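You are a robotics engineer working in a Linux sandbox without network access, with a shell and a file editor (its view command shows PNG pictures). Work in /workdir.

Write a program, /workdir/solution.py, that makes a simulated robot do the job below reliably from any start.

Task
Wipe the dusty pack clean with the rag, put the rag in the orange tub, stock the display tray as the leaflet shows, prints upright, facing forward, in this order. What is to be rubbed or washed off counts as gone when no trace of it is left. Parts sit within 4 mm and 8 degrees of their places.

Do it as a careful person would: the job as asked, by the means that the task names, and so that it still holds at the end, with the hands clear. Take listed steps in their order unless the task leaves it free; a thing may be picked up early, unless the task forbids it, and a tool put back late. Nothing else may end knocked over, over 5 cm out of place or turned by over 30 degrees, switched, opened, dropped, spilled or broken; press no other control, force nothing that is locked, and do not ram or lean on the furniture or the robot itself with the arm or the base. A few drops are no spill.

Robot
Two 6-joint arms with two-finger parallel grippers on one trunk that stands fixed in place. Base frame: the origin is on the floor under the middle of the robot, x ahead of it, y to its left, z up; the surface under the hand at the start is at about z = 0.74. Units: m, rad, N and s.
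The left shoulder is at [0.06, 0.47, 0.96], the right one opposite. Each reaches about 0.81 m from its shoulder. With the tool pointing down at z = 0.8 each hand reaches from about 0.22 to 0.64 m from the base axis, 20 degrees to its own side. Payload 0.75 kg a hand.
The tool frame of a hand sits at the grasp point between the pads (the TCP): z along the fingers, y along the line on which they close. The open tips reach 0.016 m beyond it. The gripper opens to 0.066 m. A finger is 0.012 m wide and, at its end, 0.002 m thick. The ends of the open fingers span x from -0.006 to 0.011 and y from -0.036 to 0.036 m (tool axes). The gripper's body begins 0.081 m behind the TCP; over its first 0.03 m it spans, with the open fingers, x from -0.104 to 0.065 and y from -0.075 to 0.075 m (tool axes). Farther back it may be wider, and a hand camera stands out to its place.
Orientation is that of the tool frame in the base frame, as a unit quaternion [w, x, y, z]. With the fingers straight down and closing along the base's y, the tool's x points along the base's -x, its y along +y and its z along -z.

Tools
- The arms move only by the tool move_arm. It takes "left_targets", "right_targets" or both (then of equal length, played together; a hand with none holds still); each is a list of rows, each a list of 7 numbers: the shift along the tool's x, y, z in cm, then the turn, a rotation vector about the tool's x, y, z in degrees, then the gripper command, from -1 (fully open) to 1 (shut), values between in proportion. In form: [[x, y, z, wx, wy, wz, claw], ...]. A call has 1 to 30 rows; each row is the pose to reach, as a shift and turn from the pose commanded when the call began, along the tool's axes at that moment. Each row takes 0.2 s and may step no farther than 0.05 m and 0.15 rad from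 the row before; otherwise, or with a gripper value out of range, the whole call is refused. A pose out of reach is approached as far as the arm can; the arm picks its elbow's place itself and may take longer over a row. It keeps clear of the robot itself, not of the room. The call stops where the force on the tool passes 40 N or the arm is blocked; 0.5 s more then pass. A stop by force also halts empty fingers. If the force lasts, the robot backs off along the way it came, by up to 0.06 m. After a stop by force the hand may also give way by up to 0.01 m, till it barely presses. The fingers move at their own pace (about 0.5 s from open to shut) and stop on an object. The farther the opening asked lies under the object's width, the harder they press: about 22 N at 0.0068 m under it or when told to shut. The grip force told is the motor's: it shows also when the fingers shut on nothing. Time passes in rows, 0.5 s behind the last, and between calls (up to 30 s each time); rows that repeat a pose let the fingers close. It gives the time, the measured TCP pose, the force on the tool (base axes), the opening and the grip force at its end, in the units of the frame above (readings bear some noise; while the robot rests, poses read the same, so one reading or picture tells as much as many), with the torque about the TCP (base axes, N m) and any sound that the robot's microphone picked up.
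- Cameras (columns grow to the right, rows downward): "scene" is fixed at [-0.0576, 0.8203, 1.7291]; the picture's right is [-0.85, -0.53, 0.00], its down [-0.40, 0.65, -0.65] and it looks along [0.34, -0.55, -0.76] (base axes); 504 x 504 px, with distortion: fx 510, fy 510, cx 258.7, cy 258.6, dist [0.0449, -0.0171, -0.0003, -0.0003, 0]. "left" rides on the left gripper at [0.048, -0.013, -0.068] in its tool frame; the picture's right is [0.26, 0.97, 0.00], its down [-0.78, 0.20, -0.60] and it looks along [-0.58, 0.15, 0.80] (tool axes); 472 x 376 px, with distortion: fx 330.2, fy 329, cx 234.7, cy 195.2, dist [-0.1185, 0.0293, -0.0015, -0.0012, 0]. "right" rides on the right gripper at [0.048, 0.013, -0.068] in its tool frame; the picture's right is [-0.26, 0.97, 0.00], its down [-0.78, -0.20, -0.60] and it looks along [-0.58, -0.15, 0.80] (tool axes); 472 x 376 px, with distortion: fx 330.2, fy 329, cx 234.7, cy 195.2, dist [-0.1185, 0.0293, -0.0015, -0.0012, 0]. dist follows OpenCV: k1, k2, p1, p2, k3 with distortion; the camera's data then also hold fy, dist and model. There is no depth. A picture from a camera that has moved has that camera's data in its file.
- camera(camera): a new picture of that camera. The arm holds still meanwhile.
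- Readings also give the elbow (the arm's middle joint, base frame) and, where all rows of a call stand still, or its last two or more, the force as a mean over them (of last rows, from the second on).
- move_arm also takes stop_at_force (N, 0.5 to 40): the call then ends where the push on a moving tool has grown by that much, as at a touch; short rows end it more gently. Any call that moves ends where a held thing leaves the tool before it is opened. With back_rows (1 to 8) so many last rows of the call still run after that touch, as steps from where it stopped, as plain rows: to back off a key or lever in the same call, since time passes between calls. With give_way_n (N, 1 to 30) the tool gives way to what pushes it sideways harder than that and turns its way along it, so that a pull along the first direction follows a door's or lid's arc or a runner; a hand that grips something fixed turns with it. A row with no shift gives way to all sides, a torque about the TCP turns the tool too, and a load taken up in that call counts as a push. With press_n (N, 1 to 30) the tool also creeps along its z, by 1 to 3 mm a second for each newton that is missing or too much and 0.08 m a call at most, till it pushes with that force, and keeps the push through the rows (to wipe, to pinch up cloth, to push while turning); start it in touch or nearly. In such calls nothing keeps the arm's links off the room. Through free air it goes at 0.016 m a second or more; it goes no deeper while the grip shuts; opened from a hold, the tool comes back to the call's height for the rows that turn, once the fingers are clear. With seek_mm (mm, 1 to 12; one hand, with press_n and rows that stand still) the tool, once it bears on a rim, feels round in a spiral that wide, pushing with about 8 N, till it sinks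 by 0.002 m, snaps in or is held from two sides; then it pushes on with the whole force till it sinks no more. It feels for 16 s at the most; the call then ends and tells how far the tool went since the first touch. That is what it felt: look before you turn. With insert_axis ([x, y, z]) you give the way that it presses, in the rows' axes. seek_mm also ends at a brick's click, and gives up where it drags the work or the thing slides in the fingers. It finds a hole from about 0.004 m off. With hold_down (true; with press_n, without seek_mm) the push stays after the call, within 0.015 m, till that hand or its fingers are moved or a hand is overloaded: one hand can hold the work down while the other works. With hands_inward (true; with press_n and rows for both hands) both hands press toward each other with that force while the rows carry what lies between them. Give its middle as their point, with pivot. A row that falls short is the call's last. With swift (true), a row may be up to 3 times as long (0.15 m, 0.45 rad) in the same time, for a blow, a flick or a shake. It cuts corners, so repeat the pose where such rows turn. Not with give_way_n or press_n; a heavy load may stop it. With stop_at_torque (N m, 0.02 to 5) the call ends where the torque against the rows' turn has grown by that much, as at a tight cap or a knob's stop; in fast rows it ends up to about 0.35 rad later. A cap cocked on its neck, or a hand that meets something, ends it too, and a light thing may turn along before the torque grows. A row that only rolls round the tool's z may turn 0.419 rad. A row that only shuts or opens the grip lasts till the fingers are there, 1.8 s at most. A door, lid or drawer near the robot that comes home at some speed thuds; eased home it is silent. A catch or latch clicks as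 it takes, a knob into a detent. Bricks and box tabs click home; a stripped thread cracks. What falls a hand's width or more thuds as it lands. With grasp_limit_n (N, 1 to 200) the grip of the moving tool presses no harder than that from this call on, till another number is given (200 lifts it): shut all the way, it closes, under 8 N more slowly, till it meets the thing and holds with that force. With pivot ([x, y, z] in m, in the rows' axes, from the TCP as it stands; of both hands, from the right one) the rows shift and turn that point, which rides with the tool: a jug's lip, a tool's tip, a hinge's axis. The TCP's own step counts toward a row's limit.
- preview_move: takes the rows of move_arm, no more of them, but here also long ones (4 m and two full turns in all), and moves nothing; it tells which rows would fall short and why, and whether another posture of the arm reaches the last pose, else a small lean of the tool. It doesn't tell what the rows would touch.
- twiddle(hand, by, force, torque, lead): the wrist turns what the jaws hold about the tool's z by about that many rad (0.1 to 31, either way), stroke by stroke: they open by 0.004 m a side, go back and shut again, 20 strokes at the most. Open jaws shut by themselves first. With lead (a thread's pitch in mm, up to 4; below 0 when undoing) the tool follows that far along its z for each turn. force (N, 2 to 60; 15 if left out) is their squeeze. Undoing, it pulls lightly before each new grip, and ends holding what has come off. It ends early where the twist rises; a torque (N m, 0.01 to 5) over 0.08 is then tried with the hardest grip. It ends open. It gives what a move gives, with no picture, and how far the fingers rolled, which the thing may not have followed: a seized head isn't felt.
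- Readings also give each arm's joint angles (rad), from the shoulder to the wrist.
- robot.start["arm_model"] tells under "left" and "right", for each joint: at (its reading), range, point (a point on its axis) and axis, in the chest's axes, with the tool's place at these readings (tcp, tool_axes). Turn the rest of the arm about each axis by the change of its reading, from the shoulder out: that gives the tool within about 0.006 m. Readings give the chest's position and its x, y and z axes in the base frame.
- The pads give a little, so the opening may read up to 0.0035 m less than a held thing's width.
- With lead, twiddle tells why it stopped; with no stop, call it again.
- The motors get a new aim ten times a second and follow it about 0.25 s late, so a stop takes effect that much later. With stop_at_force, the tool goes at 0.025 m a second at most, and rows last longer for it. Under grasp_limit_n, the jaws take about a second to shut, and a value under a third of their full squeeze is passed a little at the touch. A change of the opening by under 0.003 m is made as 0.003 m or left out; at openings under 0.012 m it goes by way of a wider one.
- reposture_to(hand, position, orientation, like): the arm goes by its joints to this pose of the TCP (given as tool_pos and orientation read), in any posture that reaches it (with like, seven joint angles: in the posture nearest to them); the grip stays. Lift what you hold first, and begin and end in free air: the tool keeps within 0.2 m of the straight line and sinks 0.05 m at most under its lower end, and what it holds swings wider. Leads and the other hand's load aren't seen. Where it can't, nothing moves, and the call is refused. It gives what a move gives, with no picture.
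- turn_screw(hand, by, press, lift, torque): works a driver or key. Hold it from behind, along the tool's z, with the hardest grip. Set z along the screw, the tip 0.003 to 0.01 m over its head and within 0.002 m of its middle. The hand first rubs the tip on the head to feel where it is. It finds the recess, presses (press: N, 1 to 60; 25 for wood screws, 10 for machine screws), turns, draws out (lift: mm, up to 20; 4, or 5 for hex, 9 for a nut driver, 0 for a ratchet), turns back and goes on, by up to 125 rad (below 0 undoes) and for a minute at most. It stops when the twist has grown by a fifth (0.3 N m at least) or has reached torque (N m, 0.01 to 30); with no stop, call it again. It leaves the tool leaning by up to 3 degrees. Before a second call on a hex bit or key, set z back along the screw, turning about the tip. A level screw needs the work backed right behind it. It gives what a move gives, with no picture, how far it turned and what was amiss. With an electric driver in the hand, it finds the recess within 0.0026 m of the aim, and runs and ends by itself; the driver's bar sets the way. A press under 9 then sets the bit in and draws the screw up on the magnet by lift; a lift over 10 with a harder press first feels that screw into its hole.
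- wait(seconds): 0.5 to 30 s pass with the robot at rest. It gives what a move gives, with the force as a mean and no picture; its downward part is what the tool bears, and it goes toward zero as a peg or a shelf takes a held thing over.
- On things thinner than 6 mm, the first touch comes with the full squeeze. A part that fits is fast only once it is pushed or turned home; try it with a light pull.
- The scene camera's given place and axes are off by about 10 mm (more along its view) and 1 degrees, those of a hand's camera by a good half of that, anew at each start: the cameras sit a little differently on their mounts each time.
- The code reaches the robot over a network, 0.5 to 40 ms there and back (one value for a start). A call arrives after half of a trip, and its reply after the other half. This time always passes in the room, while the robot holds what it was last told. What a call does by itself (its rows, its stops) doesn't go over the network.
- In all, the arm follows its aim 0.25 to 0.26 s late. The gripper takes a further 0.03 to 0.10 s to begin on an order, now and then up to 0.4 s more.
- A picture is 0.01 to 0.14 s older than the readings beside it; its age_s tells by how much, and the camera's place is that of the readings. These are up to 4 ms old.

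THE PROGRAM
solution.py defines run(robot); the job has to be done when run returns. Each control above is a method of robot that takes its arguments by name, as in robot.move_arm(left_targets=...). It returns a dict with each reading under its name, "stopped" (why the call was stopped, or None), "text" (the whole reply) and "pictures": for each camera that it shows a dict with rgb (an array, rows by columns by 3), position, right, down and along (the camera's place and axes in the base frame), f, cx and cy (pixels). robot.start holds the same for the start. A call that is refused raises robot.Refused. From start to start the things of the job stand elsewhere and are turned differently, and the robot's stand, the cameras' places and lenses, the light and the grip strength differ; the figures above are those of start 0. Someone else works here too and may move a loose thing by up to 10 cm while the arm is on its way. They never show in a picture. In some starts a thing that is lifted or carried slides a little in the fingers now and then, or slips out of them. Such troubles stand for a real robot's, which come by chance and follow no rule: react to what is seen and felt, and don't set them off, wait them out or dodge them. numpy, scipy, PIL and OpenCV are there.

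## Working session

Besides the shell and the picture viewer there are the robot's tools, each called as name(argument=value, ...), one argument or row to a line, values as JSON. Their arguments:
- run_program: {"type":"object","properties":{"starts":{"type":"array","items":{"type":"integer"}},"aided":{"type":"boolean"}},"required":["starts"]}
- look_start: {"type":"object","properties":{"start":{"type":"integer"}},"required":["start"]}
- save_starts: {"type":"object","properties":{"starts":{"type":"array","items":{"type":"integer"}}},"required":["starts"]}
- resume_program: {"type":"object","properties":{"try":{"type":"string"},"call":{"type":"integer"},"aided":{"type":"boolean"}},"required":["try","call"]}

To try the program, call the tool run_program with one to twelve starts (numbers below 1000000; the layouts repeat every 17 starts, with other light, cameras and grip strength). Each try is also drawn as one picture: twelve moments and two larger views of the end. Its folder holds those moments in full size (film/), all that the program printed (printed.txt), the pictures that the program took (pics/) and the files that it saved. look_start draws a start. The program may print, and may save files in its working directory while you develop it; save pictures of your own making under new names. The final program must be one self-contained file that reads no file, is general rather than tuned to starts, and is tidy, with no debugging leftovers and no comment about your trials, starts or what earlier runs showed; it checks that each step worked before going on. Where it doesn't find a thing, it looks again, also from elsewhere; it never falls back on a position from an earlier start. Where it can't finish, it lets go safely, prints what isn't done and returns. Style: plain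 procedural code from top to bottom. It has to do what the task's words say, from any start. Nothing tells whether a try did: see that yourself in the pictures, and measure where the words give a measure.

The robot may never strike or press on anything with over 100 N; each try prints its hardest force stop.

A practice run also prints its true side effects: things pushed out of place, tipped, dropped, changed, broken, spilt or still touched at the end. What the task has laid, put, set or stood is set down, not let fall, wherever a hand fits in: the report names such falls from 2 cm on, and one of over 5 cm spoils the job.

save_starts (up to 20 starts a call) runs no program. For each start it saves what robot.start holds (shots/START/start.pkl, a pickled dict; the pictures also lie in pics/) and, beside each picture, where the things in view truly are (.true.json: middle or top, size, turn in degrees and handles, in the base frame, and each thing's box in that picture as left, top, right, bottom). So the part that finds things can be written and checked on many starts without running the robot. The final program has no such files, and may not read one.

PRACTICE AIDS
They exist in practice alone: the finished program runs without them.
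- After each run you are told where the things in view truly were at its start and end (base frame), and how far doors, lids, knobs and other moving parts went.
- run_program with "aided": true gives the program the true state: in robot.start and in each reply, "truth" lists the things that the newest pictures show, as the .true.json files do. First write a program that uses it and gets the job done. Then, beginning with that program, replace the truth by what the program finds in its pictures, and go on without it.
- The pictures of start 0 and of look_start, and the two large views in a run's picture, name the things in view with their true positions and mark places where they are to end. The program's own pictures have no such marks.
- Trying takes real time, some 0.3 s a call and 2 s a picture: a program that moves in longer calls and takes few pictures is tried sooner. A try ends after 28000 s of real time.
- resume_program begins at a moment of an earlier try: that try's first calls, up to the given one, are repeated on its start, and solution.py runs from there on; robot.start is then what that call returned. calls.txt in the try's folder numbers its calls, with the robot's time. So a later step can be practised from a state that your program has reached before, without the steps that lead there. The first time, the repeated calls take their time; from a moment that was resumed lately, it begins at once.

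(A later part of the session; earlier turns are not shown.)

run_program(
  starts=[41,42,35,36,56,60,62,46],
  aided=true,
)

```text
start 41: the program ran to its end; ended at 991 s after 469 calls; force stops 0; side effects: ct sweet on the floor; picture: runs/024_start41/film.png
truly, at the start (base frame, m): rag middle [0.382, 0.112, 0.752], its own corners [[0.468, 0.166, 0.747], [0.409, 0.109, 0.743], [0.325, 0.022, 0.743], [0.338, 0.169, 0.743]], 50% lying open; dusty pack middle [0.562, 0.153, 0.804], turned -96.0 degrees; tub top [0.409, 0.274, 0.744], turned -90.0 degrees; display tray middle [0.47, -0.111, 0.767], turned -90.0 degrees; purple rack middle [0.628, -0.508, 0.767], turned -103.0 degrees; new sweet cracker pack middle [0.608, 0.249, 0.804], turned -96.0 degrees; new sweet cracker pack middle [0.644, 0.245, 0.804], turned -96.0 degrees; new sweet cracker pack middle [0.669, 0.142, 0.804], turned -96.0 degrees; purple price ticket middle [0.397, -0.286, 0.785], turned -90.0 degrees; blue rack middle [0.553, -0.356, 0.767], turned -100.0 degrees; new salted cracker pack middle [0.572, 0.253, 0.804], turned -96.0 degrees; new salted cracker pack middle [0.598, 0.149, 0.804], turned -96.0 degrees; new salted cracker pack middle [0.634, 0.146, 0.804], turned -96.0 degrees; new salted cracker pack middle [0.68, 0.242, 0.804], turned -96.0 degrees; blue price ticket middle [0.397, -0.366, 0.785], turned -90.0 degrees; red sign middle [0.399, -0.476, 0.83], turned -90.0 degrees
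truly, at the end (base frame, m): rag middle [0.382, 0.112, 0.752], its own corners [[0.468, 0.166, 0.747], [0.409, 0.109, 0.743], [0.325, 0.022, 0.743], [0.338, 0.169, 0.743]], 50% lying open; dusty pack middle [0.533, -0.062, 0.807], turned -90.0 degrees; display tray middle [0.47, -0.111, 0.767], turned -90.0 degrees; purple rack middle [0.47, -0.06, 0.77], turned -90.0 degrees; new sweet cracker pack middle [0.497, -0.061, 0.807], turned -90.0 degrees; new sweet cracker pack middle [0.246, -0.238, 0.009], turned 140.0 degrees; new sweet cracker pack middle [0.71, 0.215, 0.804], turned -50.0 degrees; purple price ticket middle [0.397, -0.286, 0.785], turned -90.0 degrees; blue rack middle [0.469, -0.163, 0.77], turned -90.0 degrees; new salted cracker pack middle [0.564, 0.221, 0.804], turned -50.0 degrees; new salted cracker pack middle [0.655, 0.169, 0.804], turned -50.0 degrees; new salted cracker pack middle [0.682, 0.191, 0.804], turned -49.0 degrees; new salted cracker pack middle [0.646, 0.291, 0.804], turned -50.0 degrees; blue price ticket middle [0.397, -0.366, 0.785], turned -90.0 degrees; red sign middle [0.399, -0.476, 0.83], turned -90.0 degrees; ticket block middle [0.397, -0.386, 0.757], turned -90.0 degrees
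n32 set_rack: Moved: purple rack
n37 set_rack: Dropped: right
n63 stock_pack: Dropped: left
n70 stock_pack: Dropped: left
n85 stock_pack: Dropped: left
n104 stock_pack: Dropped: left
n111 stock_pack: Dropped: left
n118 stock_pack: Moved: carton
n126 stock_pack: Trouble: pack 2 does not go down
n131 stock_pack: Trouble: pack 2 does not go down
n135 stock_pack: Trouble: pack 2 does not go down
n135 Not done: stock purple pack 3, stock purple pack 4, stock blue pack 1, stock blue pack 2, stock blue pack 3, put the carton back, stock blue pack 4, plug in the sign, put the tray back, plug in the purple ticket, plug in the blue ticket
pa3.7(+3-1+2/0/73) ra1.0 pa2.9(+2-1+2/0/73) pa? pa? ti? ra1.0 pa? pa? pa? pa? ti? si?

start 42: the program ran to its end; ended at 1609 s after 751 calls; force stops 0; side effects: none; picture: runs/024_start42/film.png
truly, at the start (base frame, m): rag middle [0.332, 0.112, 0.752], its own corners [[0.418, 0.166, 0.747], [0.359, 0.109, 0.743], [0.275, 0.022, 0.743], [0.288, 0.169, 0.743]], 50% lying open; dusty pack middle [0.52, 0.106, 0.804], turned -86.0 degrees; tub top [0.354, 0.311, 0.744], turned -100.0 degrees; display tray middle [0.504, -0.098, 0.767], turned -98.0 degrees; purple rack middle [0.566, -0.537, 0.767], turned -49.0 degrees; new sweet cracker pack middle [0.549, 0.208, 0.804], turned -86.0 degrees; new sweet cracker pack middle [0.585, 0.21, 0.804], turned -86.0 degrees; new sweet cracker pack middle [0.628, 0.113, 0.804], turned -86.0 degrees; purple price ticket middle [0.348, -0.325, 0.785], turned -103.0 degrees; blue rack middle [0.555, -0.351, 0.767], turned -87.0 degrees; new salted cracker pack middle [0.513, 0.205, 0.804], turned -86.0 degrees; new salted cracker pack middle [0.556, 0.108, 0.804], turned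 -86.0 degrees; new salted cracker pack middle [0.592, 0.111, 0.804], turned -86.0 degrees; new salted cracker pack middle [0.621, 0.213, 0.804], turned -86.0 degrees; blue price ticket middle [0.329, -0.403, 0.785], turned -103.0 degrees; red sign middle [0.306, -0.511, 0.83], turned -103.0 degrees
truly, at the end (base frame, m): rag middle [0.332, 0.112, 0.752], its own corners [[0.418, 0.166, 0.747], [0.359, 0.109, 0.743], [0.275, 0.022, 0.743], [0.288, 0.169, 0.743]], 50% lying open; dusty pack middle [0.574, -0.053, 0.807], turned -98.0 degrees; tub top [0.354, 0.311, 0.744], turned -100.0 degrees; display tray middle [0.504, -0.097, 0.767], turned -98.0 degrees; purple rack middle [0.512, -0.044, 0.77], turned -98.0 degrees; new sweet cracker pack middle [0.538, -0.048, 0.807], turned -98.0 degrees; new sweet cracker pack middle [0.503, -0.044, 0.807], turned -98.0 degrees; new sweet cracker pack middle [0.467, -0.038, 0.807], turned -98.0 degrees; purple price ticket middle [0.401, -0.029, 0.805], turned -99.0 degrees; blue rack middle [0.497, -0.148, 0.77], turned -98.0 degrees; new salted cracker pack middle [0.453, -0.141, 0.807], turned -98.0 degrees; new salted cracker pack middle [0.56, -0.155, 0.807], turned -98.0 degrees; new salted cracker pack middle [0.524, -0.151, 0.807], turned -98.0 degrees; new salted cracker pack middle [0.488, -0.146, 0.807], turned -98.0 degrees; blue price ticket middle [0.385, -0.132, 0.805], turned -99.0 degrees; red sign middle [0.615, -0.113, 0.85], turned -98.0 degrees
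n45 set_rack: Dropped: right
n60 stock_pack: Dropped: left
n103 stock_pack: Dropped: left
n118 stock_pack: Dropped: left
n133 stock_pack: Dropped: left
n155 plug_card: Dropped: right
n172 plug_card: Dropped: right
n184 plug_card: Dropped: right
n196 The job is done.
pa2.4 ra1.7 pa2.5 pa2.0 pa2.4 ti1.5 ra0.5 pa2.4 pa3.1(-2-0+2/0/73) pa2.4 pa2.4 ti1.2 si0.8

start 35: the program ran to its end; ended at 1738 s after 731 calls; force stops 0; side effects: none; picture: runs/024_start35/film.png
truly, at the start (base frame, m): rag middle [0.282, 0.112, 0.752], its own corners [[0.368, 0.166, 0.747], [0.309, 0.109, 0.743], [0.225, 0.022, 0.743], [0.238, 0.169, 0.743]], 50% lying open; dusty pack middle [0.472, 0.136, 0.804], turned -82.0 degrees; tub top [0.303, 0.267, 0.744], turned -93.0 degrees; display tray middle [0.422, -0.093, 0.767], turned -86.0 degrees; purple rack middle [0.423, -0.511, 0.767], turned 107.0 degrees; new sweet cracker pack middle [0.493, 0.24, 0.804], turned -82.0 degrees; new sweet cracker pack middle [0.528, 0.245, 0.804], turned -82.0 degrees; new sweet cracker pack middle [0.578, 0.152, 0.804], turned -82.0 degrees; purple price ticket middle [0.276, -0.261, 0.785], turned -90.0 degrees; blue rack middle [0.466, -0.318, 0.767], turned 86.0 degrees; new salted cracker pack middle [0.457, 0.235, 0.804], turned -82.0 degrees; new salted cracker pack middle [0.507, 0.141, 0.804], turned -82.0 degrees; new salted cracker pack middle [0.543, 0.146, 0.804], turned -82.0 degrees; new salted cracker pack middle [0.564, 0.251, 0.804], turned -82.0 degrees; blue price ticket middle [0.276, -0.341, 0.785], turned -90.0 degrees; red sign middle [0.279, -0.451, 0.83], turned -90.0 degrees
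truly, at the end (base frame, m): rag middle [0.282, 0.112, 0.752], its own corners [[0.368, 0.166, 0.747], [0.309, 0.109, 0.743], [0.225, 0.022, 0.743], [0.238, 0.169, 0.743]], 50% lying open; dusty pack middle [0.481, -0.035, 0.807], turned -86.0 degrees; display tray middle [0.422, -0.093, 0.767], turned -86.0 degrees; purple rack middle [0.418, -0.04, 0.77], turned -86.0 degrees; new sweet cracker pack middle [0.445, -0.038, 0.807], turned -86.0 degrees; new sweet cracker pack middle [0.409, -0.041, 0.807], turned -86.0 degrees; new sweet cracker pack middle [0.373, -0.043, 0.807], turned -86.0 degrees; purple price ticket middle [0.306, -0.049, 0.805], turned -86.0 degrees; blue rack middle [0.427, -0.144, 0.77], turned -86.0 degrees; new salted cracker pack middle [0.382, -0.149, 0.807], turned -86.0 degrees; new salted cracker pack middle [0.49, -0.14, 0.807], turned -86.0 degrees; new salted cracker pack middle [0.454, -0.143, 0.807], turned -86.0 degrees; new salted cracker pack middle [0.418, -0.145, 0.807], turned -86.0 degrees; blue price ticket middle [0.315, -0.153, 0.805], turned -86.0 degrees; red sign middle [0.534, -0.085, 0.85], turned -86.0 degrees; ticket block middle [0.269, -0.366, 0.757], turned -89.0 degrees
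n74 stock_pack: Dropped: left
n121 stock_pack: Dropped: left
n135 plug_card: Dropped: right
n161 plug_card: Dropped: right
n185 plug_card: Trouble: the blue ticket is nowhere to be seen
n202 The job is done.
pa2.7(-2-1+2/-0/73) ra1.2 pa2.5(-1-1+2/-0/73) pa2.3 pa2.6(-1-1+2/-0/73) ti0.8 ra1.6 pa2.3 pa2.2 pa2.2 pa2.2 ti1.6 si0.7

start 36: the program ran to its end; ended at 1791 s after 809 calls; force stops 0; side effects: none; picture: runs/024_start36/film.png
truly, at the start (base frame, m): rag middle [0.282, 0.162, 0.752], its own corners [[0.368, 0.216, 0.747], [0.309, 0.159, 0.743], [0.225, 0.072, 0.743], [0.238, 0.219, 0.743]], 50% lying open; dusty pack middle [0.456, 0.17, 0.804], turned -91.0 degrees; tub top [0.306, 0.318, 0.744], turned -86.0 degrees; display tray middle [0.444, -0.036, 0.767], turned -98.0 degrees; purple rack middle [0.551, -0.495, 0.767], turned -155.0 degrees; new sweet cracker pack middle [0.494, 0.27, 0.804], turned -91.0 degrees; new sweet cracker pack middle [0.53, 0.27, 0.804], turned -91.0 degrees; new sweet cracker pack middle [0.564, 0.169, 0.804], turned -91.0 degrees; blue rack middle [0.485, -0.248, 0.767], turned -87.0 degrees; new salted cracker pack middle [0.458, 0.27, 0.804], turned -91.0 degrees; new salted cracker pack middle [0.492, 0.17, 0.804], turned -91.0 degrees; new salted cracker pack middle [0.528, 0.17, 0.804], turned -91.0 degrees; new salted cracker pack middle [0.566, 0.269, 0.804], turned -91.0 degrees; blue price ticket middle [0.265, -0.353, 0.785], turned -86.0 degrees; red sign middle [0.275, -0.463, 0.83], turned -86.0 degrees; delivery insert middle [0.502, 0.22, 0.767], turned -91.0 degrees
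truly, at the end (base frame, m): rag middle [0.282, 0.162, 0.752], its own corners [[0.368, 0.216, 0.747], [0.309, 0.159, 0.743], [0.225, 0.072, 0.743], [0.238, 0.219, 0.743]], 50% lying open; dusty pack middle [0.517, 0.006, 0.807], turned -99.0 degrees; tub top [0.306, 0.318, 0.744], turned -86.0 degrees; display tray middle [0.445, -0.035, 0.767], turned -99.0 degrees; purple rack middle [0.455, 0.017, 0.77], turned -99.0 degrees; new sweet cracker pack middle [0.482, 0.013, 0.807], turned -99.0 degrees; new sweet cracker pack middle [0.446, 0.017, 0.807], turned -99.0 degrees; new sweet cracker pack middle [0.41, 0.023, 0.807], turned -99.0 degrees; purple price ticket middle [0.342, 0.033, 0.805], turned -99.0 degrees; blue rack middle [0.436, -0.086, 0.77], turned -99.0 degrees; new salted cracker pack middle [0.391, -0.079, 0.807], turned -99.0 degrees; new salted cracker pack middle [0.498, -0.096, 0.807], turned -99.0 degrees; new salted cracker pack middle [0.462, -0.091, 0.807], turned -99.0 degrees; new salted cracker pack middle [0.427, -0.085, 0.807], turned -99.0 degrees; blue price ticket middle [0.26, -0.405, 0.785], turned -88.0 degrees; red sign middle [0.556, -0.052, 0.85], turned -99.0 degrees
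n31 set_rack: Dropped: right
n57 stock_pack: Dropped: left
n80 stock_pack: Dropped: left
n95 stock_pack: Dropped: left
n120 stock_pack: Dropped: left
n135 stock_pack: Dropped: left
n157 plug_card: Dropped: right
n161 plug_card: Trouble: the right arm stopped: out of reach
n172 plug_card: Dropped: right
n186 plug_card: Dropped: right
n193 plug_card: Lost: blue ticket
n200 plug_card: Lost: blue ticket
n208 plug_card: Trouble: the right arm stopped: out of reach
n209 plug_card: Trouble: the right arm stopped: out of reach
n210 plug_card: Trouble: the right arm stopped: out of reach
n210 Not done: plug in the blue ticket
pa2.3 ra2.0 pa2.7(-1+1+2/-0/73) pa2.4 pa2.1 ti1.2 ra0.9 pa2.9(-0-2+2/-0/73) pa2.6(-0-2+2/-0/73) pa2.9(+1-2+2/-0/73) pa2.5(+0-2+2/-0/73) ti? si0.9

start 56: the program ran to its end; ended at 813 s after 392 calls; force stops 0; side effects: none; picture: runs/024_start56/film.png
truly, at the start (base frame, m): rag middle [0.382, 0.212, 0.752], its own corners [[0.468, 0.266, 0.747], [0.409, 0.209, 0.743], [0.325, 0.122, 0.743], [0.338, 0.269, 0.743]], 50% lying open; dusty pack middle [0.551, 0.223, 0.804], turned -90.0 degrees; tub top [0.402, 0.399, 0.744], turned -99.0 degrees; display tray middle [0.517, 0.011, 0.767], turned -82.0 degrees; purple rack middle [0.593, -0.416, 0.767], turned 168.0 degrees; new sweet cracker pack middle [0.588, 0.322, 0.804], turned -90.0 degrees; new sweet cracker pack middle [0.624, 0.322, 0.804], turned -90.0 degrees; new sweet cracker pack middle [0.659, 0.222, 0.804], turned -90.0 degrees; purple price ticket middle [0.354, -0.227, 0.785], turned -78.0 degrees; blue rack middle [0.604, -0.222, 0.767], turned -98.0 degrees; new salted cracker pack middle [0.552, 0.323, 0.804], turned -90.0 degrees; new salted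 cracker pack middle [0.587, 0.222, 0.804], turned -90.0 degrees; new salted cracker pack middle [0.623, 0.222, 0.804], turned -90.0 degrees; new salted cracker pack middle [0.66, 0.322, 0.804], turned -90.0 degrees; blue price ticket middle [0.371, -0.305, 0.785], turned -78.0 degrees; red sign middle [0.397, -0.412, 0.83], turned -78.0 degrees
truly, at the end (base frame, m): rag middle [0.382, 0.212, 0.752], its own corners [[0.468, 0.266, 0.747], [0.409, 0.209, 0.743], [0.325, 0.122, 0.743], [0.338, 0.269, 0.743]], 50% lying open; dusty pack middle [0.566, 0.029, 0.807], turned -110.0 degrees; tub top [0.402, 0.399, 0.744], turned -99.0 degrees; display tray middle [0.487, 0.003, 0.767], turned -111.0 degrees; purple rack middle [0.508, 0.052, 0.77], turned -110.0 degrees; new sweet cracker pack middle [0.533, 0.042, 0.807], turned -110.0 degrees; new sweet cracker pack middle [0.499, 0.055, 0.807], turned -110.0 degrees; new sweet cracker pack middle [0.681, 0.243, 0.804], turned -69.0 degrees; purple price ticket middle [0.354, -0.227, 0.785], turned -78.0 degrees; blue rack middle [0.468, -0.045, 0.77], turned -111.0 degrees; new salted cracker pack middle [0.544, 0.297, 0.804], turned -69.0 degrees; new salted cracker pack middle [0.614, 0.216, 0.804], turned -69.0 degrees; new salted cracker pack middle [0.647, 0.23, 0.804], turned -69.0 degrees; new salted cracker pack middle [0.643, 0.338, 0.804], turned -69.0 degrees; blue price ticket middle [0.371, -0.305, 0.785], turned -78.0 degrees; red sign middle [0.397, -0.412, 0.83], turned -78.0 degrees
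n56 stock_pack: Dropped: left
n71 stock_pack: Dropped: left
n98 stock_pack: Dropped: left
n105 stock_pack: Moved: carton
n108 stock_pack: Moved: carton
n111 stock_pack: Moved: carton
n114 stock_pack: Moved: carton
n117 stock_pack: Moved: carton
n117 Not done: stock purple pack 4, stock blue pack 1, stock blue pack 2, stock blue pack 3, put the carton back, stock blue pack 4, plug in the sign, put the tray back, plug in the purple ticket, plug in the blue ticket
pa2.2 ra2.4 pa2.6(-1+1+2/1/73) pa2.4 pa? ti? ra0.7 pa? pa? pa? pa? ti? si?

start 60: the program ran to its end; ended at 2783 s after 867 calls; force stops 0; side effects: none; picture: runs/024_start60/film.png
truly, at the start (base frame, m): rag middle [0.282, 0.062, 0.752], its own corners [[0.368, 0.116, 0.747], [0.309, 0.059, 0.743], [0.225, -0.028, 0.743], [0.238, 0.119, 0.743]], 50% lying open; dusty pack middle [0.469, 0.073, 0.804], turned -90.0 degrees; display tray middle [0.359, -0.154, 0.767], turned -179.0 degrees; purple rack middle [0.476, -0.597, 0.767], turned 52.0 degrees; new sweet cracker pack middle [0.505, 0.173, 0.804], turned -90.0 degrees; new sweet cracker pack middle [0.541, 0.173, 0.804], turned -90.0 degrees; new sweet cracker pack middle [0.577, 0.073, 0.804], turned -90.0 degrees; purple price ticket middle [0.251, -0.342, 0.785], turned -84.0 degrees; blue rack middle [0.467, -0.422, 0.767], turned 84.0 degrees; new salted cracker pack middle [0.469, 0.173, 0.804], turned -90.0 degrees; new salted cracker pack middle [0.505, 0.073, 0.804], turned -90.0 degrees; new salted cracker pack middle [0.541, 0.073, 0.804], turned -90.0 degrees; new salted cracker pack middle [0.577, 0.173, 0.804], turned -90.0 degrees; blue price ticket middle [0.259, -0.421, 0.785], turned -84.0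 degrees; red sign middle [0.272, -0.53, 0.83], turned -84.0 degrees; teal tray middle [0.402, 0.73, 0.757], turned -90.0 degrees
truly, at the end (base frame, m): rag middle [0.282, 0.062, 0.752], its own corners [[0.368, 0.116, 0.747], [0.309, 0.059, 0.743], [0.225, -0.028, 0.743], [0.238, 0.119, 0.743]], 50% lying open; dusty pack middle [0.399, -0.201, 0.807], turned 173.0 degrees; tub top [0.295, 0.272, 0.744], turned -95.0 degrees; display tray middle [0.357, -0.131, 0.767], turned 173.0 degrees; purple rack middle [0.408, -0.139, 0.77], turned 173.0 degrees; new sweet cracker pack middle [0.404, -0.165, 0.807], turned 173.0 degrees; new sweet cracker pack middle [0.408, -0.13, 0.807], turned 173.0 degrees; new sweet cracker pack middle [0.413, -0.094, 0.807], turned 173.0 degrees; purple price ticket middle [0.251, -0.342, 0.785], turned -84.0 degrees; blue rack middle [0.306, -0.122, 0.77], turned 173.0 degrees; new salted cracker pack middle [0.299, -0.185, 0.807], turned 173.0 degrees; new salted cracker pack middle [0.314, -0.104, 0.826], turned 175.0 degrees; blue price ticket middle [0.259, -0.421, 0.785], turned -84.0 degrees; red sign middle [0.272, -0.53, 0.83], turned -84.0 degrees; ticket block middle [0.261, -0.441, 0.757], turned -84.0 degrees; orange tub middle [0.295, 0.272, 0.76], turned -95.0 degrees
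n31 set_rack: Dropped: right
n47 set_rack: Dropped: right
n70 stock_pack: Dropped: left
n93 stock_pack: Dropped: left
n121 stock_pack: Dropped: left
n136 stock_pack: Dropped: left
n146 stock_pack: Trouble: the right arm stopped: out of reach
n146 stock_pack: Dropped: right
n181 stock_pack: Trouble: the pack 6 is nowhere to be seen
n216 stock_pack: Trouble: the pack 6 is nowhere to be seen
n251 stock_pack: Trouble: the pack 6 is nowhere to be seen
n251 Not done: stock blue pack 2, stock blue pack 3, put the carton back, stock blue pack 4, plug in the sign, put the tray back, plug in the purple ticket, plug in the blue ticket
pa2.8(+2+1+2/-0/73) ra1.8 pa2.4 pa2.8(+2+1+2/-0/73) pa2.4 ti? ra2.7(-0-3+0/-0/0) pa? pa3.7(-1-3+2/-0/73) pa25.5(-6-13+21/2/96) ti? si?

start 62: the program ran to its end; ended at 2283 s after 888 calls; force stops 0; side effects: ct sign on the floor; picture: runs/024_start62/film.png
truly, at the start (base frame, m): rag middle [0.382, 0.212, 0.752], its own corners [[0.468, 0.266, 0.747], [0.409, 0.209, 0.743], [0.325, 0.122, 0.743], [0.338, 0.269, 0.743]], 50% lying open; dusty pack middle [0.565, 0.222, 0.804], turned -85.0 degrees; tub top [0.414, 0.431, 0.744], turned -93.0 degrees; display tray middle [0.56, -0.012, 0.767], turned -90.0 degrees; purple rack middle [0.637, -0.413, 0.767], turned -27.0 degrees; new sweet cracker pack middle [0.593, 0.324, 0.804], turned -85.0 degrees; new sweet cracker pack middle [0.629, 0.327, 0.804], turned -85.0 degrees; new sweet cracker pack middle [0.673, 0.231, 0.804], turned -85.0 degrees; purple price ticket middle [0.38, -0.226, 0.785], turned -80.0 degrees; blue rack middle [0.659, -0.233, 0.767], turned -102.0 degrees; new salted cracker pack middle [0.557, 0.321, 0.804], turned -85.0 degrees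; new salted cracker pack middle [0.601, 0.225, 0.804], turned -85.0 degrees; new salted cracker pack middle [0.637, 0.228, 0.804], turned -85.0 degrees; new salted cracker pack middle [0.665, 0.33, 0.804], turned -85.0 degrees; blue price ticket middle [0.394, -0.304, 0.785], turned -80.0 degrees; red sign middle [0.415, -0.412, 0.83], turned -80.0 degrees
truly, at the end (base frame, m): rag middle [0.382, 0.212, 0.752], its own corners [[0.468, 0.266, 0.747], [0.409, 0.209, 0.743], [0.325, 0.122, 0.743], [0.338, 0.269, 0.743]], 50% lying open; dusty pack middle [0.601, 0.02, 0.807], turned -124.0 degrees; tub top [0.414, 0.431, 0.744], turned -93.0 degrees; display tray middle [0.519, 0.011, 0.767], turned -125.0 degrees; purple rack middle [0.549, 0.055, 0.77], turned -124.0 degrees; new sweet cracker pack middle [0.571, 0.039, 0.807], turned -124.0 degrees; new sweet cracker pack middle [0.541, 0.059, 0.807], turned -124.0 degrees; new sweet cracker pack middle [0.512, 0.08, 0.807], turned -124.0 degrees; purple price ticket middle [0.38, -0.226, 0.785], turned -80.0 degrees; blue rack middle [0.489, -0.032, 0.77], turned -124.0 degrees; new salted cracker pack middle [0.452, -0.007, 0.807], turned -124.0 degrees; new salted cracker pack middle [0.542, -0.067, 0.807], turned -124.0 degrees; new salted cracker pack middle [0.512, -0.046, 0.807], turned -124.0 degrees; new salted cracker pack middle [0.482, -0.026, 0.807], turned -124.0 degrees; blue price ticket middle [0.394, -0.304, 0.785], turned -80.0 degrees; red sign middle [-0.003, -0.509, 0.001], turned -84.0 degrees
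n39 set_rack: Dropped: right
n55 set_rack: Dropped: right
n70 stock_pack: Dropped: left
n85 stock_pack: Dropped: left
n104 stock_pack: Dropped: left
n136 stock_pack: Dropped: left
n151 stock_pack: Dropped: left
n176 plug_card: Dropped: right
n191 plug_card: Trouble: the sign is nowhere to be seen
n206 plug_card: Trouble: the sign is nowhere to be seen
n221 plug_card: Trouble: the sign is nowhere to be seen
n236 plug_card: Trouble: the sign is nowhere to be seen
n251 plug_card: Trouble: the sign is nowhere to be seen
n251 Not done: plug in the sign, put the tray back, plug in the purple ticket, plug in the blue ticket
pa3.5(-2-2+2/1/73) ra1.4 pa2.4 pa2.3 pa2.3 ti? ra0.4 pa2.3 pa2.4 pa2.5 pa2.2 ti? si?

start 46: the program ran to its end; ended at 1523 s after 741 calls; force stops 0; side effects: none; picture: runs/024_start46/film.png
truly, at the start (base frame, m): rag middle [0.282, 0.112, 0.752], its own corners [[0.368, 0.166, 0.747], [0.309, 0.109, 0.743], [0.225, 0.022, 0.743], [0.238, 0.169, 0.743]], 50% lying open; dusty pack middle [0.455, 0.156, 0.804], turned -93.0 degrees; tub top [0.303, 0.316, 0.744], turned -97.0 degrees; display tray middle [0.464, -0.086, 0.767], turned -86.0 degrees; purple rack middle [0.525, -0.451, 0.767], turned -15.0 degrees; new sweet cracker pack middle [0.497, 0.254, 0.804], turned -93.0 degrees; new sweet cracker pack middle [0.532, 0.252, 0.804], turned -93.0 degrees; new sweet cracker pack middle [0.563, 0.15, 0.804], turned -93.0 degrees; purple price ticket middle [0.294, -0.261, 0.785], turned -80.0 degrees; blue rack middle [0.471, -0.287, 0.767], turned -91.0 degrees; new salted cracker pack middle [0.461, 0.256, 0.804], turned -93.0 degrees; new salted cracker pack middle [0.491, 0.154, 0.804], turned -93.0 degrees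; new salted cracker pack middle [0.527, 0.152, 0.804], turned -93.0 degrees; new salted cracker pack middle [0.568, 0.25, 0.804], turned -93.0 degrees; blue price ticket middle [0.309, -0.34, 0.785], turned -80.0 degrees; red sign middle [0.33, -0.448, 0.83], turned -80.0 degrees
truly, at the end (base frame, m): rag middle [0.282, 0.112, 0.752], its own corners [[0.368, 0.166, 0.747], [0.309, 0.109, 0.743], [0.225, 0.022, 0.743], [0.238, 0.169, 0.743]], 50% lying open; dusty pack middle [0.52, -0.03, 0.807], turned -91.0 degrees; tub top [0.303, 0.316, 0.744], turned -97.0 degrees; display tray middle [0.454, -0.082, 0.767], turned -91.0 degrees; purple rack middle [0.457, -0.029, 0.77], turned -91.0 degrees; new sweet cracker pack middle [0.484, -0.029, 0.807], turned -91.0 degrees; new sweet cracker pack middle [0.448, -0.028, 0.807], turned -91.0 degrees; new sweet cracker pack middle [0.412, -0.027, 0.807], turned -91.0 degrees; purple price ticket middle [0.343, -0.027, 0.805], turned -91.0 degrees; blue rack middle [0.452, -0.133, 0.77], turned -91.0 degrees; new salted cracker pack middle [0.407, -0.131, 0.807], turned -91.0 degrees; new salted cracker pack middle [0.515, -0.135, 0.807], turned -91.0 degrees; new salted cracker pack middle [0.479, -0.135, 0.807], turned -91.0 degrees; new salted cracker pack middle [0.443, -0.133, 0.807], turned -91.0 degrees; blue price ticket middle [0.341, -0.131, 0.805], turned -92.0 degrees; red sign middle [0.566, -0.085, 0.85], turned -92.0 degrees
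n48 set_rack: Dropped: right
n88 stock_pack: Dropped: left
n111 stock_pack: Dropped: left
n141 plug_card: Dropped: right
n157 plug_card: Dropped: right
n176 plug_card: Dropped: right
n186 The job is done.
pa2.7(-1+1+2/0/73) ra2.3 pa2.9(-2+1+2/0/73) pa3.1(-2+1+2/0/73) pa3.3(-2+1+2/0/73) ti1.3 ra1.5 pa3.4(-2-2+2/0/73) pa2.6(-0-2+2/0/73) pa2.7(+1-2+2/0/73) pa2.8(-1-2+2/0/73) ti1.3 si1.3
```

```bash
cd /workdir && ls && wc -l src/*.py
```

```text
dev
dry.sh
mk.sh
mont.py
notes.txt
pics
runs
shots
solution.py
src
start0
tmp
   188 src/s1_geom.py
   159 src/s2_shapes.py
   420 src/s3_est.py
   289 src/s4_motion.py
   272 src/s5_find.py
   296 src/s6_grip.py
   151 src/s7_wipe.py
   353 src/s7z_loose.py
   260 src/s8_stock.py
    98 src/s9_run.py
  2486 total
```

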